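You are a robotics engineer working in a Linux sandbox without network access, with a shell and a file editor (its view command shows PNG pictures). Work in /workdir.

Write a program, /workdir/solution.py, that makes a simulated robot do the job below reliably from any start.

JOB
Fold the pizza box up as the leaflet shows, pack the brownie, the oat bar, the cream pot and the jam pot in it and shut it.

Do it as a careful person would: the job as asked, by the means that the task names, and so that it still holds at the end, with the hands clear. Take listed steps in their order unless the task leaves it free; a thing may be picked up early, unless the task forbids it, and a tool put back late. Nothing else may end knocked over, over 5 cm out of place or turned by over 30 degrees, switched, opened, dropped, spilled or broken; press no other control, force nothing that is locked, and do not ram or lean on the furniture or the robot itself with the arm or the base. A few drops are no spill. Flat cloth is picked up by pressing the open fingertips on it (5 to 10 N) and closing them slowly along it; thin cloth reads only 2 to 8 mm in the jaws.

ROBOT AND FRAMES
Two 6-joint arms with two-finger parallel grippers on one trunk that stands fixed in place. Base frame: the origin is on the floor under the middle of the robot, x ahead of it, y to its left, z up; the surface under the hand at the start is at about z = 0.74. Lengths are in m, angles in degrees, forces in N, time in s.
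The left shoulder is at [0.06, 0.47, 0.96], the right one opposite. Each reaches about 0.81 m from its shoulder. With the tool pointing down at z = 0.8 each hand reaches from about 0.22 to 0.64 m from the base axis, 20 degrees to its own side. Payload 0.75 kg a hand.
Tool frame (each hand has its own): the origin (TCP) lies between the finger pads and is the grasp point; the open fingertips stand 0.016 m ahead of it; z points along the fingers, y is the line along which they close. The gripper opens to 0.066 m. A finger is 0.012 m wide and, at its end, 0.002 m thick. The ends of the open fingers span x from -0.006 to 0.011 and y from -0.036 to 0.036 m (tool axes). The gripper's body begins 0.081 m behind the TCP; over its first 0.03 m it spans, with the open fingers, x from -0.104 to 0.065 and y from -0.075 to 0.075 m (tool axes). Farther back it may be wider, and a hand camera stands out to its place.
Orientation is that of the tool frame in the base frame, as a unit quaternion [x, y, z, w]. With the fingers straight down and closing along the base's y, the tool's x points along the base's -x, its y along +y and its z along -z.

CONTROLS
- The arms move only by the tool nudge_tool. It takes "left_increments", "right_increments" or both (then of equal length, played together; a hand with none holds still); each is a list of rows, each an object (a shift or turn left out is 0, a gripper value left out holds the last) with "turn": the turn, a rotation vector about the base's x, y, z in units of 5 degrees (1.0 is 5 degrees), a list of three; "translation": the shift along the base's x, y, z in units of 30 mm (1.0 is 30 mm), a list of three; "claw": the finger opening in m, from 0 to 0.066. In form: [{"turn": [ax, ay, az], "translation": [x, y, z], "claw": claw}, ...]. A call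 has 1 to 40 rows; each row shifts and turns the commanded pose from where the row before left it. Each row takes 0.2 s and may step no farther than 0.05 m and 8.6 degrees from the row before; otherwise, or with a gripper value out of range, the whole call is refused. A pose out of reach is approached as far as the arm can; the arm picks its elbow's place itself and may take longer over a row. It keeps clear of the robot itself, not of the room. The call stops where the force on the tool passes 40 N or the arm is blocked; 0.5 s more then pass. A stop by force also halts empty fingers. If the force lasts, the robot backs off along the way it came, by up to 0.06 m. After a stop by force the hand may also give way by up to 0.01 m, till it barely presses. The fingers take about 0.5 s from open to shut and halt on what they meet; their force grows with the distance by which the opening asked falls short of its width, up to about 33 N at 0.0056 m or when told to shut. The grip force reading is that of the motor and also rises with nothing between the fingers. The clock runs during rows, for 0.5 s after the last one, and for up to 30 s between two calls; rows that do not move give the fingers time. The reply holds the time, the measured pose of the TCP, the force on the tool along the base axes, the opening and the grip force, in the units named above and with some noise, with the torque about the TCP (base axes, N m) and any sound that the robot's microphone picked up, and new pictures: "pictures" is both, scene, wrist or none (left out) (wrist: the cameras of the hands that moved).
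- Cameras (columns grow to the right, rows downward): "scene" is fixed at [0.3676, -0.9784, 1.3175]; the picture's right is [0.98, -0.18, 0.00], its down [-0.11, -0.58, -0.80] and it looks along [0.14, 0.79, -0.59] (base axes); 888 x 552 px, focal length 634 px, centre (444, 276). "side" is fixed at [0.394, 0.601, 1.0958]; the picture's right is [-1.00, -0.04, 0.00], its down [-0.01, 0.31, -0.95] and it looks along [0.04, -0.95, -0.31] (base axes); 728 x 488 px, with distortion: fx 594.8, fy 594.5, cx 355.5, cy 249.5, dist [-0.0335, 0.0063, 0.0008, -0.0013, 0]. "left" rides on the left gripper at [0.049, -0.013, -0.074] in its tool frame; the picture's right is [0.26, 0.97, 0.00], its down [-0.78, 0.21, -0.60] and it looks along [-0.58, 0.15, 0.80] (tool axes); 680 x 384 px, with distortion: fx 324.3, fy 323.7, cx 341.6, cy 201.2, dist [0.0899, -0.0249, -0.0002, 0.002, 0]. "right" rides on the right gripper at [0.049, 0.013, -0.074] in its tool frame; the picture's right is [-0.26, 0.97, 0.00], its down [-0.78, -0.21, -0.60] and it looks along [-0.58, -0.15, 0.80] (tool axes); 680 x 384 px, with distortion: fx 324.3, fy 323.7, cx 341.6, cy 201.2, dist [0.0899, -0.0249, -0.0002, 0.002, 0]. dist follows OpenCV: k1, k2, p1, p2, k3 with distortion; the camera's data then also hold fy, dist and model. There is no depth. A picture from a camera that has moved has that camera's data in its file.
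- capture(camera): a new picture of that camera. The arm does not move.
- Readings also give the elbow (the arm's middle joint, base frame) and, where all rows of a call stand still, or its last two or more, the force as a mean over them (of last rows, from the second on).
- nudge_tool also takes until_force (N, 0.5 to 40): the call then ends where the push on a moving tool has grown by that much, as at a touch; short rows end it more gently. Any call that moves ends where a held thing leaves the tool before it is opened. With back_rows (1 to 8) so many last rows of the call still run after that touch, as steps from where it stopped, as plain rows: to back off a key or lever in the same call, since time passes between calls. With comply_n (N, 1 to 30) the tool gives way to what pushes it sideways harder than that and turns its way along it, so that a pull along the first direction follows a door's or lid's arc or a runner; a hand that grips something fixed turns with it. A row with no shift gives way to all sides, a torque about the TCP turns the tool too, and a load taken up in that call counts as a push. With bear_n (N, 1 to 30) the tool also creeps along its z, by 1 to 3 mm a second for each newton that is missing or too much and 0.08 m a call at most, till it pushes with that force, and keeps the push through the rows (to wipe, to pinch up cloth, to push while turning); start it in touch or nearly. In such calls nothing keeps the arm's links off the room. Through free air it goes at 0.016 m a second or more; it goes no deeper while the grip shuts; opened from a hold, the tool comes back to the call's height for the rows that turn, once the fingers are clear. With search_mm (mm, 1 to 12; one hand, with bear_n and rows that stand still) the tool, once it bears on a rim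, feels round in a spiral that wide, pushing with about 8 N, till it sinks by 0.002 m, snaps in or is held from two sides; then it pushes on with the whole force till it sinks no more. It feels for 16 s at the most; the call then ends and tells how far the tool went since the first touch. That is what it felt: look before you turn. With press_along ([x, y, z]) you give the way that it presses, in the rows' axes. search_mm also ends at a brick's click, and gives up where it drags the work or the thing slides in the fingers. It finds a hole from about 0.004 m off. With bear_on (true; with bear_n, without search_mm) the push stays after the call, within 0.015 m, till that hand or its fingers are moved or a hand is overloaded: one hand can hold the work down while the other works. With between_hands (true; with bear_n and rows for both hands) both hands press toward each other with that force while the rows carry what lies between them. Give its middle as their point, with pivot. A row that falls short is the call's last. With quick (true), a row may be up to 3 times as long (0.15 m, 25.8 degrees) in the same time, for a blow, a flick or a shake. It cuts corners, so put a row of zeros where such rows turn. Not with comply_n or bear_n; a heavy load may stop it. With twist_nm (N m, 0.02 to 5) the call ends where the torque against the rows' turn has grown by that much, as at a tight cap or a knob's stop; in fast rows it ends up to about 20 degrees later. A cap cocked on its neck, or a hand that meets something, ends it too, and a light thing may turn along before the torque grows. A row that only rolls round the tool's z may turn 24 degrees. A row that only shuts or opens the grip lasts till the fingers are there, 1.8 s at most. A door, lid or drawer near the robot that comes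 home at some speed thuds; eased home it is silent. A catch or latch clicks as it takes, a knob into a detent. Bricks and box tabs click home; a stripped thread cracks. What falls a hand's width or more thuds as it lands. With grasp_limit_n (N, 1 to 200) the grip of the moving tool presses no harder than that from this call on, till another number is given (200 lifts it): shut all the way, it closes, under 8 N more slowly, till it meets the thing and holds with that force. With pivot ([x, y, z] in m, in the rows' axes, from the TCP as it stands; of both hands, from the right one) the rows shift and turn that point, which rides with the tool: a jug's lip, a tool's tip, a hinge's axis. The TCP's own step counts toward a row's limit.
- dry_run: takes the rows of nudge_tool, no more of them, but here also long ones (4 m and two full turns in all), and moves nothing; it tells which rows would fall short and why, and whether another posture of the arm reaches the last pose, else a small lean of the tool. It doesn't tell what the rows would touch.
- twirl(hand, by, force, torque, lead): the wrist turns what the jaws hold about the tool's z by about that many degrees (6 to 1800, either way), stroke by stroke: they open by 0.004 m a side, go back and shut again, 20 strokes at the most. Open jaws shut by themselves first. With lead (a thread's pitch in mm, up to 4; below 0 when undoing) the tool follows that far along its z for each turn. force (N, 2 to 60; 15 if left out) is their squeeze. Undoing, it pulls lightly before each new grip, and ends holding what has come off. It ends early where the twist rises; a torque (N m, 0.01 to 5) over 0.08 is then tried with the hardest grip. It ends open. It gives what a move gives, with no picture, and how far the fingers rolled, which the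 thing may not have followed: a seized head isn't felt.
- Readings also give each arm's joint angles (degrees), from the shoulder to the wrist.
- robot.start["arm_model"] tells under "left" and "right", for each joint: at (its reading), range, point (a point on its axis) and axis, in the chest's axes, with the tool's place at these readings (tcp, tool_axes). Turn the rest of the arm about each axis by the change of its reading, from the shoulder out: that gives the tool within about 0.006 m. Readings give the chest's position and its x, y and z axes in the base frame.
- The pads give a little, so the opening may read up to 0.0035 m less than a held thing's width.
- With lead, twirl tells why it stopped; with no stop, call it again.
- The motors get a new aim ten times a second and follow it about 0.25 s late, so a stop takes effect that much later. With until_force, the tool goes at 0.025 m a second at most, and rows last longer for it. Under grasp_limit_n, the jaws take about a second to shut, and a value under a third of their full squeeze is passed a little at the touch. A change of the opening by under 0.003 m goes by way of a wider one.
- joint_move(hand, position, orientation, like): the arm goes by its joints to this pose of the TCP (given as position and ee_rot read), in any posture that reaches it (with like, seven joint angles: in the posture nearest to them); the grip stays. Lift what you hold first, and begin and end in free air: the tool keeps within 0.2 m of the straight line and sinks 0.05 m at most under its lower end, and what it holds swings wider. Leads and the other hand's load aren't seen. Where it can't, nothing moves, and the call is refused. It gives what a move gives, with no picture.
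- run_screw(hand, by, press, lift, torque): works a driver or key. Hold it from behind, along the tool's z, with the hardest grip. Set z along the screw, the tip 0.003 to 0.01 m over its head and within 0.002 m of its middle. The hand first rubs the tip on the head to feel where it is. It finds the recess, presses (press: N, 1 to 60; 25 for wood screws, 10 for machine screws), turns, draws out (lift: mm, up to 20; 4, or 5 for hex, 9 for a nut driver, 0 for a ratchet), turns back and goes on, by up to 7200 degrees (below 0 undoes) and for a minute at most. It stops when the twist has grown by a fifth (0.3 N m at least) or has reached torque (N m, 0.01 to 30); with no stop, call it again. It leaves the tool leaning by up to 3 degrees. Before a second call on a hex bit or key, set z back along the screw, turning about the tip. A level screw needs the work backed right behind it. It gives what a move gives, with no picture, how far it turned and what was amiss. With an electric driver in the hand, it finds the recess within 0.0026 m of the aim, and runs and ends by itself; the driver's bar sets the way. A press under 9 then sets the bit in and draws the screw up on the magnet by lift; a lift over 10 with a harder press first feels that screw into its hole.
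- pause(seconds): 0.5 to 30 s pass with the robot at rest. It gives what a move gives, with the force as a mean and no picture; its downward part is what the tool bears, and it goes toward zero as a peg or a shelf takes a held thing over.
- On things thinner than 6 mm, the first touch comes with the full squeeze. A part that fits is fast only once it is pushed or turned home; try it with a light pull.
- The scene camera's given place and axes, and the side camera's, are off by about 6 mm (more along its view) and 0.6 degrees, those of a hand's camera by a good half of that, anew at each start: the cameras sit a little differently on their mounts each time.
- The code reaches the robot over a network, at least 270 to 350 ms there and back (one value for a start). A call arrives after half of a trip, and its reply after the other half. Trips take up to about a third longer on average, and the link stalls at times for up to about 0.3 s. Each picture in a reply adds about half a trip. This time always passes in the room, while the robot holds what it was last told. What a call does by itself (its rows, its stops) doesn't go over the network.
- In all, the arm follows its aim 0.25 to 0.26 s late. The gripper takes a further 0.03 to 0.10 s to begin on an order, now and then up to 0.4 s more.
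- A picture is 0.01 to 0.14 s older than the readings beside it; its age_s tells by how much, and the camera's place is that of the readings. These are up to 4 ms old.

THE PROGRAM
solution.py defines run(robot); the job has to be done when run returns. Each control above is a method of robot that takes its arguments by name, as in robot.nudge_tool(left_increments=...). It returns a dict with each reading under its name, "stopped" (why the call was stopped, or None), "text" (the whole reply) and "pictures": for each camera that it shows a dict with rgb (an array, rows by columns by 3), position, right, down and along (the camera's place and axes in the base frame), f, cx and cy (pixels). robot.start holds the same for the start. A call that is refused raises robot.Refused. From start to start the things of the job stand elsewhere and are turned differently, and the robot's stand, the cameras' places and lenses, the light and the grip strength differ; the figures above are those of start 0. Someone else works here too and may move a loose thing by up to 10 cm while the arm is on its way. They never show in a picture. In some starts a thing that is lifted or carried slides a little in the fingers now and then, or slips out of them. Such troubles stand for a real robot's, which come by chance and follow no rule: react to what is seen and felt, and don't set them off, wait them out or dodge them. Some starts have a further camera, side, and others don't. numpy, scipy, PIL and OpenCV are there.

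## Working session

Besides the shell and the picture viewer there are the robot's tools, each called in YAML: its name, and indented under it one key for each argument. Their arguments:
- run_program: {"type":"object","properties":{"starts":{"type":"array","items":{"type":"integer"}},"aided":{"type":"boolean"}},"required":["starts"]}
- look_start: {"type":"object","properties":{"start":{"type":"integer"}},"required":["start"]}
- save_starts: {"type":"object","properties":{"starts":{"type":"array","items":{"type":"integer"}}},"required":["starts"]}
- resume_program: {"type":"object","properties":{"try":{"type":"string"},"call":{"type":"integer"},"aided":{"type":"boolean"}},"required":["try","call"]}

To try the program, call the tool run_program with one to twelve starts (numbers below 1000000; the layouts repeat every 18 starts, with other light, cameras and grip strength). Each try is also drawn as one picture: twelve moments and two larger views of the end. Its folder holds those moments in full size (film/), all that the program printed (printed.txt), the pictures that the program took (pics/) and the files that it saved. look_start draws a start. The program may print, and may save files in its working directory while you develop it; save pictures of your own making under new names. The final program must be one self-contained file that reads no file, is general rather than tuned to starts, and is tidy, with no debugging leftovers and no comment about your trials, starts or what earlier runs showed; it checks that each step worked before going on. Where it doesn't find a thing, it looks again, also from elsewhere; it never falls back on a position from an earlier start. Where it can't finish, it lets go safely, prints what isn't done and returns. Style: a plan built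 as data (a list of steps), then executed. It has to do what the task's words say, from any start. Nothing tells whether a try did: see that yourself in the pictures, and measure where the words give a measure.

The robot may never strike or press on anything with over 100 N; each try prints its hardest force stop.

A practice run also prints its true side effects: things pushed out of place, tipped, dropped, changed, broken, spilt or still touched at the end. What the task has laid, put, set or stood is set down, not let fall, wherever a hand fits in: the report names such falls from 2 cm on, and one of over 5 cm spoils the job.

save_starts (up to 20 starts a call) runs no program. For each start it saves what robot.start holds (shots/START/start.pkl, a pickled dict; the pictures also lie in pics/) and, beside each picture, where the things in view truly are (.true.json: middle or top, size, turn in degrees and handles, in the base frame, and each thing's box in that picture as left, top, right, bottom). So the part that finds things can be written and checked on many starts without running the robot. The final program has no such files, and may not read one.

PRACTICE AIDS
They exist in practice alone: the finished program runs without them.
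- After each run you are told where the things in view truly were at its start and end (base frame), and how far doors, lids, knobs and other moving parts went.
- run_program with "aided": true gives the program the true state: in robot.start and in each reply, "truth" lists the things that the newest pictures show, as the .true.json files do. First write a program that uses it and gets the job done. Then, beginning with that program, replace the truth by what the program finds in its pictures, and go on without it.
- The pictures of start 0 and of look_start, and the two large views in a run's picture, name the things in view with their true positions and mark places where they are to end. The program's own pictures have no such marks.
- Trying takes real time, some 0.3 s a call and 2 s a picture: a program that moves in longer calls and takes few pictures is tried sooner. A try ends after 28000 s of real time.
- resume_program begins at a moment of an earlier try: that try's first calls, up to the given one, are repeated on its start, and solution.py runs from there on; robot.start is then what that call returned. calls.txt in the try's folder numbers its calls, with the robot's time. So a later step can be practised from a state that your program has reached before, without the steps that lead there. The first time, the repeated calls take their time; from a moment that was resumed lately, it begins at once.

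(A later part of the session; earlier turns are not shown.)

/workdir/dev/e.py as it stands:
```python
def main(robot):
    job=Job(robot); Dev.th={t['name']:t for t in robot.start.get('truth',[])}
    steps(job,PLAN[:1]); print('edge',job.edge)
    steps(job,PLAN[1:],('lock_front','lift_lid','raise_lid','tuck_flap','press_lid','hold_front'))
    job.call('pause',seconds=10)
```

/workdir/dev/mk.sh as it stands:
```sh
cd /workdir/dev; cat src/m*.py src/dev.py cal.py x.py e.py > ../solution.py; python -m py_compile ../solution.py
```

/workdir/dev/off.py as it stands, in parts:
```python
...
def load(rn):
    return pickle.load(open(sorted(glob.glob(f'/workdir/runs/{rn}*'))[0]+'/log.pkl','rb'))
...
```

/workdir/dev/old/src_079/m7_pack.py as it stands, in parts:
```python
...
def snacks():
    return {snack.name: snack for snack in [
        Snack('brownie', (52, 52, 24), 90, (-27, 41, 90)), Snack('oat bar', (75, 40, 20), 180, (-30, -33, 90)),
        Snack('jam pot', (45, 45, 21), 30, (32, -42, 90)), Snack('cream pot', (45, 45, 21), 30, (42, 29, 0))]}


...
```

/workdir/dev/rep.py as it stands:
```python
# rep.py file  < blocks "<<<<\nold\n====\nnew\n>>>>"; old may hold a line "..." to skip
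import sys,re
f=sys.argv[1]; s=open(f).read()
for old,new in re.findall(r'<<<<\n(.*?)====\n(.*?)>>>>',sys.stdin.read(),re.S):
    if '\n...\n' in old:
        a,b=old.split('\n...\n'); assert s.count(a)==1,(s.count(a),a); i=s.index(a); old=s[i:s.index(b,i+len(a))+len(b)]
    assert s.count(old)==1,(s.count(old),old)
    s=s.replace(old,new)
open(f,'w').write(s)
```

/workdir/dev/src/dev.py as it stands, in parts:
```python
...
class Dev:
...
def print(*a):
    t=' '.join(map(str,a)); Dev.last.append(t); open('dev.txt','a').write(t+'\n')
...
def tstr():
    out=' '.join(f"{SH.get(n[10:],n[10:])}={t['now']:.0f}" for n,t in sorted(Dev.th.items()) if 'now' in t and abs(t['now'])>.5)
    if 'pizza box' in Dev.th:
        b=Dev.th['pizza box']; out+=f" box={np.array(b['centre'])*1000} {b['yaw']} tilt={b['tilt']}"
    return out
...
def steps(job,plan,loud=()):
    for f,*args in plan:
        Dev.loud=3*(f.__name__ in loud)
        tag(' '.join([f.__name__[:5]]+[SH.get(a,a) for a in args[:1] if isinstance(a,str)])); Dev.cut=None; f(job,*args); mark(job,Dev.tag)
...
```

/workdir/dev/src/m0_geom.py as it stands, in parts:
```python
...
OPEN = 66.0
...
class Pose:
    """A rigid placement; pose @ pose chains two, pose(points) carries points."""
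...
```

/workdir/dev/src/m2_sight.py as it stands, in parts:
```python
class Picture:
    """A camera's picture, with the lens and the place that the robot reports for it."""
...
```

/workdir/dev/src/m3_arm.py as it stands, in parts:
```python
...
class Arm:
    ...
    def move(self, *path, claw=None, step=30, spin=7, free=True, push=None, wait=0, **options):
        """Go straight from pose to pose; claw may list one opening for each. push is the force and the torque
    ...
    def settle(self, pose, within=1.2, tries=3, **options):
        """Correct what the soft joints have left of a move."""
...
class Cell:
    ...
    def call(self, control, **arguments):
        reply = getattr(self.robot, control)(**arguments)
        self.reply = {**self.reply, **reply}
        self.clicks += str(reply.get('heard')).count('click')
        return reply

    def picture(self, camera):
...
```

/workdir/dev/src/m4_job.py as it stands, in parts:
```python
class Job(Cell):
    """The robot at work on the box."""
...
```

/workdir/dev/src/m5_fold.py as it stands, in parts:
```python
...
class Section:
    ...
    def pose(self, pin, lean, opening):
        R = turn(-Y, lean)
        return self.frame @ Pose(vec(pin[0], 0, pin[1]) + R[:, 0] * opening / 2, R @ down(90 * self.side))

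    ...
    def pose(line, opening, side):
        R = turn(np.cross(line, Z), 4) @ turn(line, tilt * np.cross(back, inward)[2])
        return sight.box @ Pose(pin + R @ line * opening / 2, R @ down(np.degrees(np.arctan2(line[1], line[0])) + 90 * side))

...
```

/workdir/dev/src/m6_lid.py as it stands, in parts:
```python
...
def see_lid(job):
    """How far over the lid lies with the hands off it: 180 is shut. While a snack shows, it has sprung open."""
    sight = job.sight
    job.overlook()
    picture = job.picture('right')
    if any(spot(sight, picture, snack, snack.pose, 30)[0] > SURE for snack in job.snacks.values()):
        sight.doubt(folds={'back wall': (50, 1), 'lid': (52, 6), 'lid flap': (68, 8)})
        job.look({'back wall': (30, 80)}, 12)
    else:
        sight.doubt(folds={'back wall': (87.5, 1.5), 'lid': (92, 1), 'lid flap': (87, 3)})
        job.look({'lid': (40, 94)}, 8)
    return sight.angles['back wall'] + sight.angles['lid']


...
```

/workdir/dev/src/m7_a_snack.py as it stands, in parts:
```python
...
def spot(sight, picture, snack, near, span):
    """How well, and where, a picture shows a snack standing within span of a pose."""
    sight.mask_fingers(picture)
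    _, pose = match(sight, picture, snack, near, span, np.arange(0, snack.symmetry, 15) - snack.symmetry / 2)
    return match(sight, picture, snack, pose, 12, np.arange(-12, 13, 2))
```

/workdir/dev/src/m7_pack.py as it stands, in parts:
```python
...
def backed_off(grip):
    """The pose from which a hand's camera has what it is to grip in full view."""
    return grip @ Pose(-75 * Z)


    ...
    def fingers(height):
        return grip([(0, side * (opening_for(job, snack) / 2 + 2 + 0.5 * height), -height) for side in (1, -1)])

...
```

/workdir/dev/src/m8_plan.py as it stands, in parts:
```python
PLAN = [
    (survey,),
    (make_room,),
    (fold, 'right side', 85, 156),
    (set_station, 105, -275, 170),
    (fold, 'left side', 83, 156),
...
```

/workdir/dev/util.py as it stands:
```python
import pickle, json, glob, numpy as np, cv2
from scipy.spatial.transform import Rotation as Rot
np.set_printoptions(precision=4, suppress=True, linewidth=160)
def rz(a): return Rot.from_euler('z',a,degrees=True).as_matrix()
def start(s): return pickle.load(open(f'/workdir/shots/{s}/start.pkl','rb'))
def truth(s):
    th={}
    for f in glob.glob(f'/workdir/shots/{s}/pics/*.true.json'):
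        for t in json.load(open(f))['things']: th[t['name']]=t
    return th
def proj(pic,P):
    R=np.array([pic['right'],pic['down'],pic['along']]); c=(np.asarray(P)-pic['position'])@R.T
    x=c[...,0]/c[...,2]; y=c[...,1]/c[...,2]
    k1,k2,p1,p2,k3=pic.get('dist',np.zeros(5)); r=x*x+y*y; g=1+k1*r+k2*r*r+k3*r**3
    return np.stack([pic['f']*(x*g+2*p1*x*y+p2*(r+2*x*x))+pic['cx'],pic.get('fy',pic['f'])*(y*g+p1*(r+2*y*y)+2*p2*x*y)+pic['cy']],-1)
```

```bash
cd /workdir/dev; for s in 44 49 53 51; do echo == $s; grep -E "carry|spot|stopped" ../runs/097_start$s/dev.log | grep -E "pack|carry" | grep -v " 260 0.[0-3]" | cut -c1-150; done
```

```text
== 44
  spot 581 pack brownie l brownie 260 0.91 [505.  78. 745.] e=[-3.  3.] eyaw=-2 z=757 tilt=0 inbox=[-137. -263.]
  spot 581 pack brownie l oat bar 260 0.56 [412.  69. 745.] e=[-3.  2.] eyaw=0 z=755 tilt=0 inbox=[ -43. -265.]
  spot 581 pack brownie l jam pot 260 1.36 [404. 174. 745.] e=[-1.  1.] eyaw=-7 z=755 tilt=0 inbox=[ -48. -371.]
  spot 581 pack brownie l cream pot 260 0.76 [493. 184. 745.] e=[-2.  0.] eyaw=-7 z=755 tilt=0 inbox=[-137. -370.]
  spot 583 pack brownie l brownie 100 0.90 [507.  78. 745.] e=[-1.  3.] eyaw=0 z=757 tilt=0 inbox=[-139. -263.]
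  carry 583 left brownie tilt 10 room 33 t=1204
  spot 601 pack brownie l brownie 100 0.68 [318. -56. 740.] e=[-1.1  1.6] eyaw=0 z=752 tilt=0 inbox=[  65. -152.]
  spot 606 pack brownie r brownie 100 0.78 [321. -60. 740.] e=[ 1.9 -2.4] eyaw=0 z=752 tilt=0 inbox=[  63. -146.]
  carry 606 right brownie tilt 0 room 10 t=1244
  spot 621 pack brownie r brownie 100 0.70 [ 429. -239.  743.] e=[-0.6 -3.1] eyaw=-0 z=755 tilt=0 inbox=[-24.  44.]
  spot 624 pack oat bar l oat bar 100 0.89 [416.  69. 745.] e=[1. 2.] eyaw=0 z=755 tilt=0 inbox=[ -47. -264.]
  carry 624 left oat bar tilt 0 room 80 t=1281
  spot 641 pack oat bar l oat bar 100 0.89 [322. -59. 740.] e=[0.7 0.8] eyaw=-1 z=750 tilt=0 inbox=[  62. -147.]
  spot 646 pack oat bar r oat bar 100 0.76 [323. -62. 740.] e=[ 1.7 -2.2] eyaw=-1 z=750 tilt=0 inbox=[  60. -148.]
  carry 646 right oat bar tilt 0 room 39 t=1321
  spot 661 pack oat bar r oat bar 100 0.59 [ 424. -163.  743.] e=[ 0.5 -2.4] eyaw=-2 z=753 tilt=0 inbox=[-28. -35.]
  spot 664 pack jam pot l jam pot 100 1.20 [405. 175. 745.] e=[0. 2.] eyaw=-7 z=755 tilt=0 inbox=[ -51. -373.]
  carry 664 left jam pot tilt 0 room 44 t=1358
  spot 681 pack jam pot l jam pot 100 1.38 [321. -54. 740.] e=[2.1 0.9] eyaw=-6 z=750 tilt=0 inbox=[  61. -156.]
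  spot 687 pack jam pot r jam pot 100 1.39 [322. -54. 740.] e=[3.1 0.9] eyaw=-6 z=750 tilt=0 inbox=[  60. -156.]
  carry 687 right jam pot tilt 0 room 36 t=1401
  spot 695 pack jam pot r jam pot 100 0.37 [252. -31. 745.] e=[ 3.4 -0.7] eyaw=0 z=750 tilt=0 inbox=[ 127. -188.]
  spot 699 pack jam pot r jam pot 100 1.34 [250. -31. 745.] e=[ 1.4 -0.7] eyaw=0 z=750 tilt=0 inbox=[ 128. -189.]
  carry 699 right jam pot tilt 0 room 74 t=1427
  spot 715 pack jam pot r jam pot 100 1.42 [ 363. -161.  743.] e=[2.  0.1] eyaw=0 z=753 tilt=0 inbox=[ 33. -45.]
  spot 718 pack cream pot l cream pot 100 0.70 [494. 185. 745.] e=[-1.  1.] eyaw=-7 z=755 tilt=0 inbox=[-140. -372.]
  carry 718 left cream pot tilt 0 room 242 t=1464
  spot 737 pack cream pot l cream pot 100 0.79 [323. -57. 740.] e=[3.1 0.5] eyaw=-5 z=750 tilt=0 inbox=[  59. -154.]
  spot 743 pack cream pot r cream pot 100 0.76 [323. -57. 740.] e=[3.1 0.5] eyaw=-5 z=750 tilt=0 inbox=[  60. -154.]
  carry 743 right cream pot tilt 0 room 34 t=1509
  spot 759 pack cream pot r cream pot 100 0.74 [ 366. -237.  743.] e=[ 2.  -0.7] eyaw=-5 z=753 tilt=0 inbox=[39. 30.]
== 49
  spot 604 pack brownie l brownie 260 0.47 [348. 262. 746.] e=[-3.  0.] eyaw=2 z=757 tilt=0 inbox=[   7. -471.]
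  spot 604 pack brownie l oat bar 260 0.89 [389. 344. 746.] e=[-1. -3.] eyaw=0 z=755 tilt=0 inbox=[ -42. -548.]
  spot 604 pack brownie l jam pot 260 0.48 [487. 298. 746.] e=[ 0. -3.] eyaw=-7 z=755 tilt=0 inbox=[-135. -492.]
  spot 604 pack brownie l cream pot 260 0.66 [453. 218. 746.] e=[ 1. -1.] eyaw=-7 z=755 tilt=0 inbox=[ -92. -416.]
  spot 606 pack brownie l jam pot 260 1.28 [490. 300. 746.] e=[ 3. -1.] eyaw=-7 z=755 tilt=0 inbox=[-138. -494.]
  spot 618 pack brownie l brownie 260 0.65 [349. 262. 746.] e=[-2.  0.] eyaw=0 z=757 tilt=0 inbox=[   6. -471.]
  spot 620 pack brownie l brownie 100 0.66 [349. 266. 746.] e=[-2.  4.] eyaw=0 z=757 tilt=0 inbox=[   6. -475.]
  carry 620 left brownie tilt 10 room 26 t=1324
  spot 626 pack brownie l brownie 100 0.66 [378. 254. 746.] e=[-1.2  2.9] eyaw=0 z=757 tilt=0 inbox=[ -22. -460.]
  spot 628 pack brownie l brownie 100 0.68 [378. 254. 746.] e=[-1.2  2.9] eyaw=0 z=757 tilt=0 inbox=[ -22. -460.]
  carry 628 left brownie tilt 10 room 24 t=1342
  spot 644 pack brownie l brownie 100 0.68 [320. -54. 741.] e=[1.2 5.2] eyaw=2 z=752 tilt=0 inbox=[  68. -160.]
  spot 649 pack brownie r brownie 100 0.72 [319. -61. 741.] e=[ 0.2 -1.8] eyaw=-0 z=752 tilt=0 inbox=[  71. -151.]
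  carry 649 right brownie tilt 0 room 15 t=1382
  spot 668 pack brownie r brownie 100 0.80 [ 439. -240.  744.] e=[-0.4 -3.2] eyaw=-0 z=755 tilt=0 inbox=[-29.  40.]
  spot 671 pack oat bar l oat bar 100 0.62 [391. 349. 746.] e=[1. 2.] eyaw=-2 z=755 tilt=0 inbox=[ -42. -551.]
  carry 671 left oat bar tilt 10 room 65 t=1423
  spot 692 pack oat bar l oat bar 100 0.75 [321. -59. 741.] e=[1.  3.1] eyaw=-3 z=750 tilt=0 inbox=[  69. -153.]
  spot 697 pack oat bar r oat bar 100 0.73 [321. -64. 741.] e=[ 1.  -1.9] eyaw=-1 z=750 tilt=0 inbox=[  70. -148.]
  carry 697 right oat bar tilt 0 room 38 t=1471
  spot 713 pack oat bar r oat bar 100 0.74 [ 429. -165.  744.] e=[-0.8 -0.8] eyaw=-0 z=753 tilt=0 inbox=[-28. -36.]
  spot 716 pack jam pot l jam pot 100 1.38 [489. 302. 746.] e=[2. 1.] eyaw=-7 z=755 tilt=0 inbox=[-135. -495.]
  carry 716 left jam pot tilt 10 room 26 t=1508
  spot 732 pack jam pot l jam pot 100 1.43 [319. -52. 741.] e=[2.1 1. ] eyaw=-7 z=750 tilt=0 inbox=[  70. -160.]
  spot 737 pack jam pot r jam pot 100 1.43 [319. -54. 741.] e=[ 2.1 -1. ] eyaw=-7 z=750 tilt=0 inbox=[  71. -158.]
  carry 737 right jam pot tilt 0 room 39 t=1548
  spot 758 pack jam pot r jam pot 100 1.44 [ 369. -161.  744.] e=[ 1.3 -0.1] eyaw=-7 z=753 tilt=0 inbox=[ 32. -46.]
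  spot 761 pack cream pot l cream pot 100 0.71 [454. 219. 746.] e=[2. 0.] eyaw=-7 z=755 tilt=0 inbox=[ -91. -416.]
  carry 761 left cream pot tilt 10 room 288 t=1594
  spot 780 pack cream pot l cream pot 100 0.79 [319. -55. 741.] e=[2.  0.3] eyaw=-7 z=750 tilt=0 inbox=[  71. -157.]
  spot 785 pack cream pot r cream pot 100 0.79 [319. -55. 741.] e=[2.  0.3] eyaw=-7 z=750 tilt=0 inbox=[  71. -157.]
  carry 785 right cream pot tilt 0 room 38 t=1638
  spot 803 pack cream pot r cream pot 100 0.75 [ 361. -237.  744.] e=[ 0.1 -2.2] eyaw=-6 z=753 tilt=0 inbox=[48. 29.]
== 53
  spot 639 pack brownie l brownie 260 0.88 [446. 110. 745.] e=[-8.  8.] eyaw=-1 z=757 tilt=0 inbox=[ -77. -309.]
  spot 639 pack brownie l oat bar 260 0.91 [465. 200. 745.] e=[-6.  7.] eyaw=-1 z=755 tilt=0 inbox=[-106. -396.]
  spot 639 pack brownie l jam pot 260 1.20 [573. 179. 745.] e=[-4.  5.] eyaw=9 z=755 tilt=0 inbox=[-211. -363.]
  spot 639 pack brownie l cream pot 260 0.42 [558.  89. 745.] e=[-4.  4.] eyaw=9 z=755 tilt=0 inbox=[-186. -276.]
  spot 641 pack brownie l brownie 100 0.81 [447. 111. 745.] e=[-7.  9.] eyaw=1 z=757 tilt=0 inbox=[ -78. -310.]
  carry 641 left brownie tilt 10 room 29 t=1328
  spot 659 pack brownie l brownie 100 0.75 [327. -57. 740.] e=[-1.3  8.6] eyaw=-0 z=752 tilt=0 inbox=[  61. -156.]
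  spot 664 pack brownie r brownie 100 0.78 [325. -63. 740.] e=[-3.3  2.6] eyaw=2 z=752 tilt=0 inbox=[  64. -149.]
  carry 664 right brownie tilt 0 room 14 t=1369
  spot 682 pack brownie r brownie 100 0.73 [ 435. -242.  743.] e=[-3.9  4.5] eyaw=1 z=755 tilt=0 inbox=[-26.  40.]
  spot 685 pack oat bar l oat bar 100 0.82 [465. 202. 745.] e=[-6.  9.] eyaw=-1 z=755 tilt=0 inbox=[-105. -398.]
  carry 685 left oat bar tilt 10 room 78 t=1409
  spot 704 pack oat bar l oat bar 100 0.79 [325. -55. 740.] e=[-1.5  6.9] eyaw=-1 z=750 tilt=0 inbox=[  63. -158.]
  spot 709 pack oat bar r oat bar 100 0.69 [326. -60. 740.] e=[-0.5  1.9] eyaw=-3 z=750 tilt=0 inbox=[  62. -153.]
  carry 709 right oat bar tilt 0 room 45 t=1452
  spot 727 pack oat bar r oat bar 100 0.63 [ 428. -171.  743.] e=[-2.5  0.6] eyaw=0 z=753 tilt=0 inbox=[-28. -31.]
  spot 730 pack jam pot l jam pot 100 1.39 [572. 182. 745.] e=[-5.  8.] eyaw=9 z=755 tilt=0 inbox=[-209. -366.]
  carry 730 left jam pot tilt 10 room 239 t=1494
  spot 748 pack jam pot l jam pot 100 1.41 [326. -55. 740.] e=[-0.2  5.1] eyaw=10 z=750 tilt=0 inbox=[  61. -158.]
  spot 753 pack jam pot r jam pot 100 1.44 [326. -57. 740.] e=[-0.2  3.1] eyaw=10 z=750 tilt=0 inbox=[  62. -156.]
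  carry 753 right jam pot tilt 0 room 36 t=1537
  spot 770 pack jam pot r jam pot 100 1.44 [ 368. -169.  743.] e=[-0.8  3.4] eyaw=10 z=753 tilt=0 inbox=[ 32. -40.]
  spot 775 pack cream pot l cream pot 260 0.48 [558.  90. 745.] e=[-4.  5.] eyaw=9 z=755 tilt=0 inbox=[-185. -276.]
  spot 777 pack cream pot l cream pot 260 0.57 [557.  90. 745.] e=[-5.  5.] eyaw=9 z=755 tilt=0 inbox=[-184. -276.]
  spot 779 pack cream pot l cream pot 100 0.77 [559.  93. 745.] e=[-3.  8.] eyaw=9 z=755 tilt=0 inbox=[-187. -279.]
  carry 779 left cream pot tilt 20 room 156 t=1591
  spot 800 pack cream pot l cream pot 100 0.80 [325. -54. 740.] e=[-0.7  5.3] eyaw=9 z=750 tilt=0 inbox=[  62. -159.]
  spot 805 pack cream pot r cream pot 100 0.79 [325. -57. 740.] e=[-0.7  2.3] eyaw=9 z=750 tilt=0 inbox=[  62. -156.]
  carry 805 right cream pot tilt 0 room 37 t=1637
  spot 815 pack cream pot r cream pot 100 0.51 [359.  -4. 745.] e=[-2.7 -0. ] eyaw=-14 z=750 tilt=0 inbox=[  22. -205.]
  spot 819 pack cream pot r cream pot 100 0.75 [360.  -2. 745.] e=[-1.7  2. ] eyaw=-14 z=750 tilt=0 inbox=[  21. -206.]
  carry 819 right cream pot tilt 0 room 92 t=1664
  spot 836 pack cream pot r cream pot 100 0.74 [ 368. -239.  743.] e=[-1.3  1.6] eyaw=-15 z=753 tilt=0 inbox=[40. 30.]
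== 51
  spot 619 pack brownie l brownie 260 0.89 [528. 147. 745.] e=[-4.  4.] eyaw=-2 z=757 tilt=0 inbox=[-170. -338.]
  spot 619 pack brownie l oat bar 260 0.86 [510.  55. 745.] e=[-6.  3.] eyaw=0 z=755 tilt=0 inbox=[-140. -249.]
  spot 619 pack brownie l jam pot 260 1.02 [409.  71. 745.] e=[-1.  2.] eyaw=8 z=755 tilt=0 inbox=[ -42. -277.]
  spot 619 pack brownie l cream pot 260 0.73 [421. 159. 745.] e=[-2.  0.] eyaw=8 z=755 tilt=0 inbox=[ -65. -363.]
  spot 621 pack brownie l brownie 100 0.87 [528. 147. 745.] e=[-4.  4.] eyaw=0 z=757 tilt=0 inbox=[-170. -338.]
  carry 621 left brownie tilt 10 room 31 t=1272
  spot 638 pack brownie l brownie 100 0.71 [322. -54. 740.] e=[0.2 3.9] eyaw=2 z=752 tilt=0 inbox=[  60. -164.]
  spot 643 pack brownie r brownie 100 0.81 [321. -60. 740.] e=[-0.8 -2.1] eyaw=2 z=752 tilt=0 inbox=[  62. -156.]
  carry 643 right brownie tilt 0 room 20 t=1312
  spot 658 pack brownie r brownie 100 0.81 [ 431. -247.  743.] e=[-1.4 -3.3] eyaw=1 z=755 tilt=0 inbox=[-25.  43.]
  spot 661 pack oat bar l oat bar 100 0.90 [508.  39. 745.] e=[-2.  2.] eyaw=1 z=755 tilt=0 inbox=[-135. -233.]
  carry 661 left oat bar tilt 10 room 60 t=1349
  spot 680 pack oat bar l oat bar 100 0.86 [320. -53. 740.] e=[-0.9  2.8] eyaw=2 z=750 tilt=0 inbox=[  62. -163.]
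  spot 685 pack oat bar r oat bar 100 0.74 [323. -57. 740.] e=[ 2.1 -1.2] eyaw=-0 z=750 tilt=0 inbox=[  60. -159.]
  carry 685 right oat bar tilt 0 room 50 t=1394
  spot 705 pack oat bar r oat bar 100 0.70 [ 426. -172.  743.] e=[-2.3 -2.8] eyaw=-0 z=753 tilt=0 inbox=[-29. -33.]
  spot 708 pack jam pot l jam pot 100 1.31 [410.  70. 745.] e=[0. 1.] eyaw=8 z=755 tilt=0 inbox=[ -41. -275.]
  carry 708 left jam pot tilt 10 room 43 t=1438
  spot 727 pack jam pot l jam pot 100 1.41 [318. -52. 740.] e=[-0.3  0.7] eyaw=8 z=750 tilt=0 inbox=[  65. -164.]
  spot 732 pack jam pot r jam pot 100 1.44 [319. -54. 740.] e=[ 0.7 -1.3] eyaw=8 z=750 tilt=0 inbox=[  64. -162.]
  carry 732 right jam pot tilt 0 room 42 t=1480
  spot 748 pack jam pot r jam pot 100 1.45 [ 365. -169.  743.] e=[-0.1 -0.4] eyaw=8 z=754 tilt=0 inbox=[ 32. -42.]
  spot 751 pack cream pot l cream pot 100 0.75 [422. 160. 745.] e=[-1.  1.] eyaw=8 z=755 tilt=0 inbox=[ -64. -363.]
  carry 751 left cream pot tilt 10 room 193 t=1519
  spot 769 pack cream pot l cream pot 100 0.80 [320. -55. 740.] e=[-0.7  0.1] eyaw=8 z=750 tilt=0 inbox=[  63. -161.]
  spot 774 pack cream pot r cream pot 100 0.80 [321. -56. 740.] e=[ 0.3 -0.9] eyaw=8 z=750 tilt=0 inbox=[  61. -160.]
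  carry 774 right cream pot tilt 0 room 40 t=1561
  spot 790 pack cream pot r cream pot 100 0.75 [ 366. -242.  743.] e=[-0.1 -1. ] eyaw=8 z=753 tilt=0 inbox=[39. 30.]
```

```bash
cd /workdir/dev; python3 rep.py src/m7_pack.py <<'E'
<<<<
    """Pick a snack up and set it down; give up as soon as it is not in the fingers."""
====
    """Pick a snack up and set it down; give up if a last look finds it moved, or as soon as it is not in the fingers."""
>>>>
<<<<
    arm.settle(take + 30 * Z)
    arm.move(take, step=8)
====
    arm.settle(take + 30 * Z)
    _, found = spot(job.sight, job.picture(arm.name), snack, snack.pose, 50)
    if np.linalg.norm(found.p - snack.pose.p) > 7:
        arm.move(take + 45 * Z, backed_off(take), claw=[arm.claw, OPEN], step=15)
        return
    arm.move(take, step=8)
>>>>
E
cat > e_inj.py <<'E'
def main(robot):
    global poke, flap_is_in
    job=Job(robot); Dev.th={t['name']:t for t in robot.start.get('truth',[])}
    mode=int(abs(robot.start['left_position'][0]*1e4)+abs(robot.start['right_position'][1]*1e4))%4
    steps(job,PLAN[:1]); print('edge',job.edge,'MODE',mode)
    steps(job,PLAN[1:-1],('lock_front',))
    poke0,in0,calls=poke,flap_is_in,[]
    def flap_is_in(job):
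        v=in0(job); calls.append(v); print('FLAPIN',Dev.n,v,tstr()); return v and not (mode==0 and len(calls)==1)
    def poke(job,y,z,opening=0):
        return poke0(job,y-(9 if mode==1 and not calls and opening and z<80 else 0),z,opening)
    steps(job,PLAN[-1:],('shut_lid',))
    job.call('pause',seconds=10)
E
cp e_inj.py e.py; sh mk.sh; python3 - <<'E'
import sys,glob,re
sys.path.insert(0,'/workdir/dev')
from util import *
exec(''.join(open(f).read() for f in sorted(glob.glob('/workdir/dev/src/m*.py'))))
for run in sorted(glob.glob('/workdir/runs/097_*')+glob.glob('/workdir/runs/091_*')):
    log=pickle.load(open(run+'/log.pkl','rb')); ent={e[3]:e for e in log}; txt=open(run+'/dev.log').read()
    m=re.findall(r'share (\d+) tuck',txt)
    if not m: continue
    def at(n,cam):
        e=ent[n]
        class R: start={**ent[-1][1],**{k:v for m in range(n-6,n+1) for k,v in ent[m][1].items()}}
        job=Job(R()); job.sight.x,job.sight.P=e[2][2]; arm=getattr(job,cam)
        d=dict(e[1]['pictures'][cam]); d['rgb']=cv2.imdecode(d['rgb'],1)
        pic=Picture(cam,d,arm.q,arm.width); job.picture=lambda c:pic
        return job,pic
    job,pic=at(int(m[-1]),'left'); v=flap_is_in(job)
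    n=int(re.findall(r'see (\d+) press',txt)[-1])-1; job,pic=at(n,'right')
    st=pickle.load(open(run+'/states.pkl','rb')); sn=st[max(st)]['snacks']
    print(run[-11:],v,['%.2f'%spot(job.sight,pic,s,Pose(*sn[k]),30)[0] for k,s in job.snacks.items()])
E
```

```text
091_start19 True ['0.00', '0.00', '0.00', '0.00']
091_start22 True ['0.00', '0.00', '0.00', '0.01']
091_start24 True ['0.00', '0.00', '0.00', '0.00']
091_start25 True ['0.00', '0.00', '0.00', '0.01']
091_start27 True ['0.00', '0.00', '0.01', '0.00']
091_start30 True ['0.00', '0.00', '0.01', '0.00']
091_start32 True ['0.00', '0.00', '0.00', '0.02']
091_start33 True ['0.00', '0.00', '0.01', '0.00']
097_start36 True ['0.00', '0.00', '0.01', '0.00']
097_start38 True ['0.00', '0.00', '0.01', '0.00']
097_start39 True ['0.00', '0.00', '0.01', '0.00']
097_start41 True ['0.00', '0.00', '0.00', '0.00']
097_start43 True ['0.00', '0.00', '0.01', '0.00']
097_start44 False ['0.77', '0.57', '1.23', '0.79']
097_start46 True ['0.00', '0.00', '0.00', '0.00']
097_start47 True ['0.00', '0.00', '0.01', '0.00']
097_start49 True ['0.00', '0.00', '0.00', '0.00']
097_start51 True ['0.00', '0.00', '0.00', '0.01']
097_start52 True ['0.00', '0.00', '0.00', '0.03']
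097_start53 True ['0.00', '0.00', '0.00', '0.00']
```

```bash
cd /workdir/dev; sed -i 's/snack.pose, 30)\[0\] > SURE for/snack.pose, 30)[0] > LIKELY for/' src/m6_lid.py; sh mk.sh; cp -r src old/src_098
```

```text
(no output)
```

run_program:
  starts: [37,40,42,45,48,50,56,57,62,67,69,70]
  aided: true

```text
start 37: the program ran to its end; ended at 1968 s after 973 calls; force stops 16, the hardest at 58 N; side effects: snack tray was pushed out of place; linen tray was pushed out of place; picture: runs/098_start37/film.png
truly, at the start (base frame, m): pizza box middle [0.468, -0.283, 0.741], turned 177.0 degrees; brownie middle [0.588, 0.092, 0.757], turned -138.0 degrees; pizza box inside top [0.468, -0.284, 0.743], turned 177.0 degrees; oat bar middle [0.512, 0.037, 0.755], turned -55.0 degrees; cream pot middle [0.52, 0.179, 0.755], turned -142.0 degrees; jam pot middle [0.449, 0.123, 0.755], turned -142.0 degrees; pizza box right front ear middle [0.366, -0.162, 0.741], turned to -0.0 degrees (shut 90.0, open 0.0); snack tray middle [0.518, 0.107, 0.742], turned -142.0 degrees; pizza box right side middle [0.36, -0.277, 0.741], turned to 0.0 degrees (shut 90.0, open 0.0); pizza box front wall middle [0.474, -0.17, 0.741], turned to -0.0 degrees (shut 90.0, open 0.0); pizza box wall top middle [0.475, -0.145, 0.741], turned to 0.0 degrees (shut 90.0, open 0.0); pizza box inner wall middle [0.477, -0.12, 0.741], turned to 0.0 degrees (shut 90.0, open 0.0); blue tea towel middle [0.4, 0.394, 0.767], its own corners [[0.459, 0.474, 0.75], [0.409, 0.427, 0.745], [0.318, 0.312, 0.746], [0.435, 0.405, 0.773]], 19% lying open; pizza box right back ear middle [0.354, -0.389, 0.741], turned to 0.0 degrees (shut 90.0, open 0.0); pizza box left front ear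 middle [0.582, -0.173, 0.741], turned to -0.0 degrees (shut 90.0, open 0.0); pizza box back wall middle [0.461, -0.396, 0.741], turned to -0.0 degrees (shut 90.0, open 0.0)
truly, at the end (base frame, m): pizza box middle [0.424, -0.005, 0.741], turned -171.0 degrees; brownie middle [0.455, -0.041, 0.755], turned -83.0 degrees; pizza box inside top [0.424, -0.007, 0.743], turned -171.0 degrees; oat bar middle [0.45, 0.034, 0.753], turned -83.0 degrees; cream pot middle [0.387, -0.042, 0.753], turned 134.0 degrees; jam pot middle [0.384, 0.034, 0.753], turned -137.0 degrees; blue tea towel middle [0.408, 0.47, 0.767], its own corners [[0.466, 0.55, 0.75], [0.417, 0.502, 0.745], [0.326, 0.396, 0.745], [0.444, 0.482, 0.773]], 19% lying open; pizza box lid flap middle [0.45, -0.173, 0.933], turned to 59.3 degrees (shut 90.0, open 0.0); green napkin middle [0.543, 0.497, 0.759], its own corners [[0.557, 0.557, 0.745], [0.588, 0.476, 0.745], [0.527, 0.389, 0.751], [0.439, 0.526, 0.761]], 32% lying open; laundry tray middle [0.543, 0.501, 0.762], turned -88.0 degrees; pizza box right lid wing middle [0.363, -0.158, 0.845], turned to 85.2 degrees (shut 90.0, open 0.0); pizza box lid middle [0.448, -0.16, 0.837], turned to 56.4 degrees (shut 90.0, open 0.0); yellow bar cloth middle [0.679, 0.487, 0.761], its own corners [[0.72, 0.593, 0.771], [0.691, 0.465, 0.745], [0.669, 0.365, 0.786], [0.591, 0.527, 0.767]], 33% lying open; pizza box left lid wing middle [0.528, -0.132, 0.845], turned to 85.3 degrees (shut 90.0, open 0.0); snack tray middle [0.506, 0.241, 0.742], turned -155.0 degrees; pizza box right back ear middle [0.376, -0.104, 0.763], turned to 85.5 degrees (shut 90.0, open 0.0)
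truly, parts that move: pizza box right front ear turns from 90 (shut) to 0 (open) degrees: -0 at the start, -27.5 to 143.1 on the way, 89.5 at the end; pizza box right side turns from 90 (shut) to 0 (open) degrees: 0 at the start, 0 to 145.9 on the way, 89.3 at the end; pizza box front wall turns from 90 (shut) to 0 (open) degrees: -0 at the start, -0.3 to 94.3 on the way, 89.3 at the end; pizza box wall top turns from 90 (shut) to 0 (open) degrees: 0 at the start, -0.1 to 116.5 on the way, 91.9 at the end; pizza box inner wall turns from 90 (shut) to 0 (open) degrees: 0 at the start, -1.1 to 109.1 on the way, 87.2 at the end; pizza box right back ear turns from 90 (shut) to 0 (open) degrees: 0 at the start, -27.5 to 144.8 on the way, 85.5 at the end; pizza box left front ear turns from 90 (shut) to 0 (open) degrees: -0 at the start, -18.4 to 132.8 on the way, 89.5 at the end; pizza box back wall turns from 90 (shut) to 0 (open) degrees: -0 at the start, -0.6 to 90.6 on the way, 17.2 at the end
MARK 971 shut_ t=1956
END BW=17 FW=89 IW=87 LBE=88 LFE=90 LW=85 LS=89 lid=56 LF=59 RBE=86 RFE=90 RW=85 RS=89 WT=92 box=[424.  -5. 741.] -171.0 tilt=0

start 40: the program ran to its end; ended at 1773 s after 836 calls; force stops 1, the hardest at 40 N; side effects: none; picture: runs/098_start40/film.png
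truly, at the start (base frame, m): pizza box middle [0.397, -0.193, 0.741], turned -155.0 degrees; brownie middle [0.51, 0.228, 0.757], turned -92.0 degrees; pizza box inside top [0.397, -0.194, 0.743], turned -155.0 degrees; oat bar middle [0.496, 0.136, 0.755], turned -9.0 degrees; cream pot middle [0.4, 0.241, 0.755], turned -96.0 degrees; jam pot middle [0.39, 0.151, 0.755], turned -96.0 degrees; blue tea towel middle [0.35, 0.445, 0.767], its own corners [[0.409, 0.524, 0.75], [0.359, 0.477, 0.745], [0.268, 0.362, 0.746], [0.385, 0.455, 0.773]], 19% lying open; green napkin middle [0.484, 0.467, 0.76], its own corners [[0.501, 0.526, 0.745], [0.528, 0.444, 0.745], [0.464, 0.36, 0.751], [0.387, 0.5, 0.768]], 31% lying open; snack tray middle [0.45, 0.19, 0.742], turned -96.0 degrees; laundry tray middle [0.485, 0.47, 0.762], turned -90.0 degrees; pizza box right front ear middle [0.251, -0.133, 0.741], turned to -0.0 degrees (shut 90.0, open 0.0); pizza box wall top middle [0.339, -0.067, 0.741], turned to -0.0 degrees (shut 90.0, open 0.0); pizza box inner wall middle [0.329, -0.045, 0.741], turned to 0.0 degrees (shut 90.0, open 0.0); pizza box front wall middle [0.35, -0.09, 0.741], turned to -0.0 degrees (shut 90.0, open 0.0); yellow bar cloth middle [0.619, 0.453, 0.762], its own corners [[0.656, 0.558, 0.767], [0.632, 0.429, 0.745], [0.612, 0.33, 0.786], [0.533, 0.493, 0.77]], 33% lying open; pizza box right side middle [0.298, -0.238, 0.741], turned to 0.0 degrees (shut 90.0, open 0.0)
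truly, at the end (base frame, m): pizza box middle [0.403, -0.2, 0.741], turned -173.0 degrees; brownie middle [0.434, -0.236, 0.755], turned -84.0 degrees; pizza box inside top [0.403, -0.201, 0.743], turned -173.0 degrees; oat bar middle [0.429, -0.164, 0.753], turned -84.0 degrees; cream pot middle [0.366, -0.235, 0.753], turned 180.0 degrees; jam pot middle [0.365, -0.162, 0.753], turned -91.0 degrees; blue tea towel middle [0.35, 0.445, 0.767], its own corners [[0.409, 0.524, 0.75], [0.359, 0.477, 0.745], [0.268, 0.362, 0.746], [0.385, 0.455, 0.773]], 19% lying open; green napkin middle [0.484, 0.467, 0.76], its own corners [[0.501, 0.526, 0.745], [0.528, 0.444, 0.745], [0.464, 0.36, 0.751], [0.387, 0.5, 0.768]], 31% lying open; laundry tray middle [0.485, 0.47, 0.762], turned -90.0 degrees; pizza box right back ear middle [0.352, -0.295, 0.763], turned to 89.3 degrees (shut 90.0, open 0.0); pizza box back wall middle [0.414, -0.292, 0.763], turned to 87.2 degrees (shut 90.0, open 0.0); pizza box left back ear middle [0.475, -0.28, 0.763], turned to 89.3 degrees (shut 90.0, open 0.0); pizza box lid middle [0.404, -0.207, 0.781], turned to 94.8 degrees (shut 90.0, open 0.0); pizza box right lid wing middle [0.324, -0.214, 0.765], turned to 95.1 degrees (shut 90.0, open 0.0); pizza box right side middle [0.317, -0.21, 0.763], turned to 89.8 degrees (shut 90.0, open 0.0); yellow bar cloth middle [0.619, 0.453, 0.762], its own corners [[0.656, 0.558, 0.767], [0.632, 0.429, 0.745], [0.612, 0.33, 0.786], [0.533, 0.493, 0.77]], 33% lying open
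truly, parts that move: pizza box right front ear turns from 90 (shut) to 0 (open) degrees: -0 at the start, -28.7 to 137.9 on the way, 89.5 at the end; pizza box wall top turns from 90 (shut) to 0 (open) degrees: -0 at the start, -0 to 111.1 on the way, 94.9 at the end; pizza box inner wall turns from 90 (shut) to 0 (open) degrees: 0 at the start, -1.1 to 108.4 on the way, 84.1 at the end; pizza box front wall turns from 90 (shut) to 0 (open) degrees: -0 at the start, -0.2 to 95.8 on the way, 89.4 at the end; pizza box right side turns from 90 (shut) to 0 (open) degrees: 0 at the start, 0 to 146.8 on the way, 89.8 at the end; pizza box left front ear turns from 90 (shut) to 0 (open) degrees: -0 at the start, -23.5 to 130.8 on the way, 89.5 at the end; pizza box right lid wing turns from 90 (shut) to 0 (open) degrees: 0 at the start, 0 to 159.5 on the way, 95.1 at the end; pizza box right back ear turns from 90 (shut) to 0 (open) degrees: 0 at the start, -28.6 to 146.9 on the way, 89.3 at the end
MARK 834 shut_ t=1762
END BW=87 FW=89 IW=84 LBE=89 LFE=90 LW=91 LS=90 lid=95 LF=85 RBE=89 RFE=90 RW=95 RS=90 WT=95 box=[ 403. -200.  741.] -173.0 tilt=0

start 42: the program ran to its end; ended at 873 s after 427 calls; force stops 3, the hardest at 43 N; side effects: none; picture: runs/098_start42/film.png
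truly, at the start (base frame, m): pizza box middle [0.422, -0.286, 0.741], turned 169.0 degrees; brownie middle [0.453, 0.117, 0.757], turned 1.0 degrees; pizza box inside top [0.421, -0.288, 0.743], turned 169.0 degrees; oat bar middle [0.546, 0.11, 0.755], turned 84.0 degrees; cream pot middle [0.448, 0.007, 0.755], turned -3.0 degrees; jam pot middle [0.537, 0.003, 0.755], turned -3.0 degrees; snack tray middle [0.495, 0.06, 0.742], turned -3.0 degrees; pizza box right side middle [0.316, -0.265, 0.741], turned to 0.0 degrees (shut 90.0, open 0.0); pizza box right front ear middle [0.339, -0.152, 0.741], turned to -0.0 degrees (shut 90.0, open 0.0); pizza box front wall middle [0.444, -0.175, 0.741], turned to -0.0 degrees (shut 90.0, open 0.0); pizza box wall top middle [0.449, -0.151, 0.741], turned to 0.0 degrees (shut 90.0, open 0.0); pizza box inner wall middle [0.454, -0.127, 0.741], turned to 0.0 degrees (shut 90.0, open 0.0); pizza box right back ear middle [0.294, -0.375, 0.741], turned to 0.0 degrees (shut 90.0, open 0.0); pizza box back wall middle [0.399, -0.397, 0.741], turned to -0.0 degrees (shut 90.0, open 0.0); pizza box left side middle [0.528, -0.308, 0.741], turned to 0.0 degrees (shut 90.0, open 0.0); pizza box left front ear middle [0.55, -0.194, 0.741], turned to -0.0 degrees (shut 90.0, open 0.0)
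truly, at the end (base frame, m): pizza box middle [0.393, -0.291, 0.741], turned 169.0 degrees; brownie middle [0.453, 0.117, 0.757], turned 1.0 degrees; pizza box inside top [0.392, -0.293, 0.743], turned 169.0 degrees; oat bar middle [0.546, 0.11, 0.755], turned 84.0 degrees; cream pot middle [0.448, 0.007, 0.755], turned -3.0 degrees; jam pot middle [0.537, 0.003, 0.755], turned -3.0 degrees; pizza box inner wall middle [0.412, -0.187, 0.803], turned to 0.9 degrees (shut 90.0, open 0.0); pizza box right side middle [0.306, -0.275, 0.763], turned to 85.7 degrees (shut 90.0, open 0.0); pizza box right back ear middle [0.313, -0.368, 0.765], turned to 86.4 degrees (shut 90.0, open 0.0); pizza box right front ear middle [0.349, -0.191, 0.765], turned to 84.3 degrees (shut 90.0, open 0.0); pizza box wall top middle [0.414, -0.178, 0.78], turned to 56.5 degrees (shut 90.0, open 0.0); pizza box front wall middle [0.412, -0.189, 0.759], turned to 54.5 degrees (shut 90.0, open 0.0); blue tea towel middle [0.4, 0.395, 0.767], its own corners [[0.459, 0.474, 0.75], [0.409, 0.427, 0.745], [0.318, 0.312, 0.746], [0.435, 0.405, 0.773]], 19% lying open; pizza box left back ear middle [0.444, -0.392, 0.768], turned to 87.5 degrees (shut 90.0, open 0.0); pizza box left front ear middle [0.475, -0.211, 0.769], turned to 77.3 degrees (shut 90.0, open 0.0); pizza box left side middle [0.483, -0.308, 0.762], turned to 75.2 degrees (shut 90.0, open 0.0)
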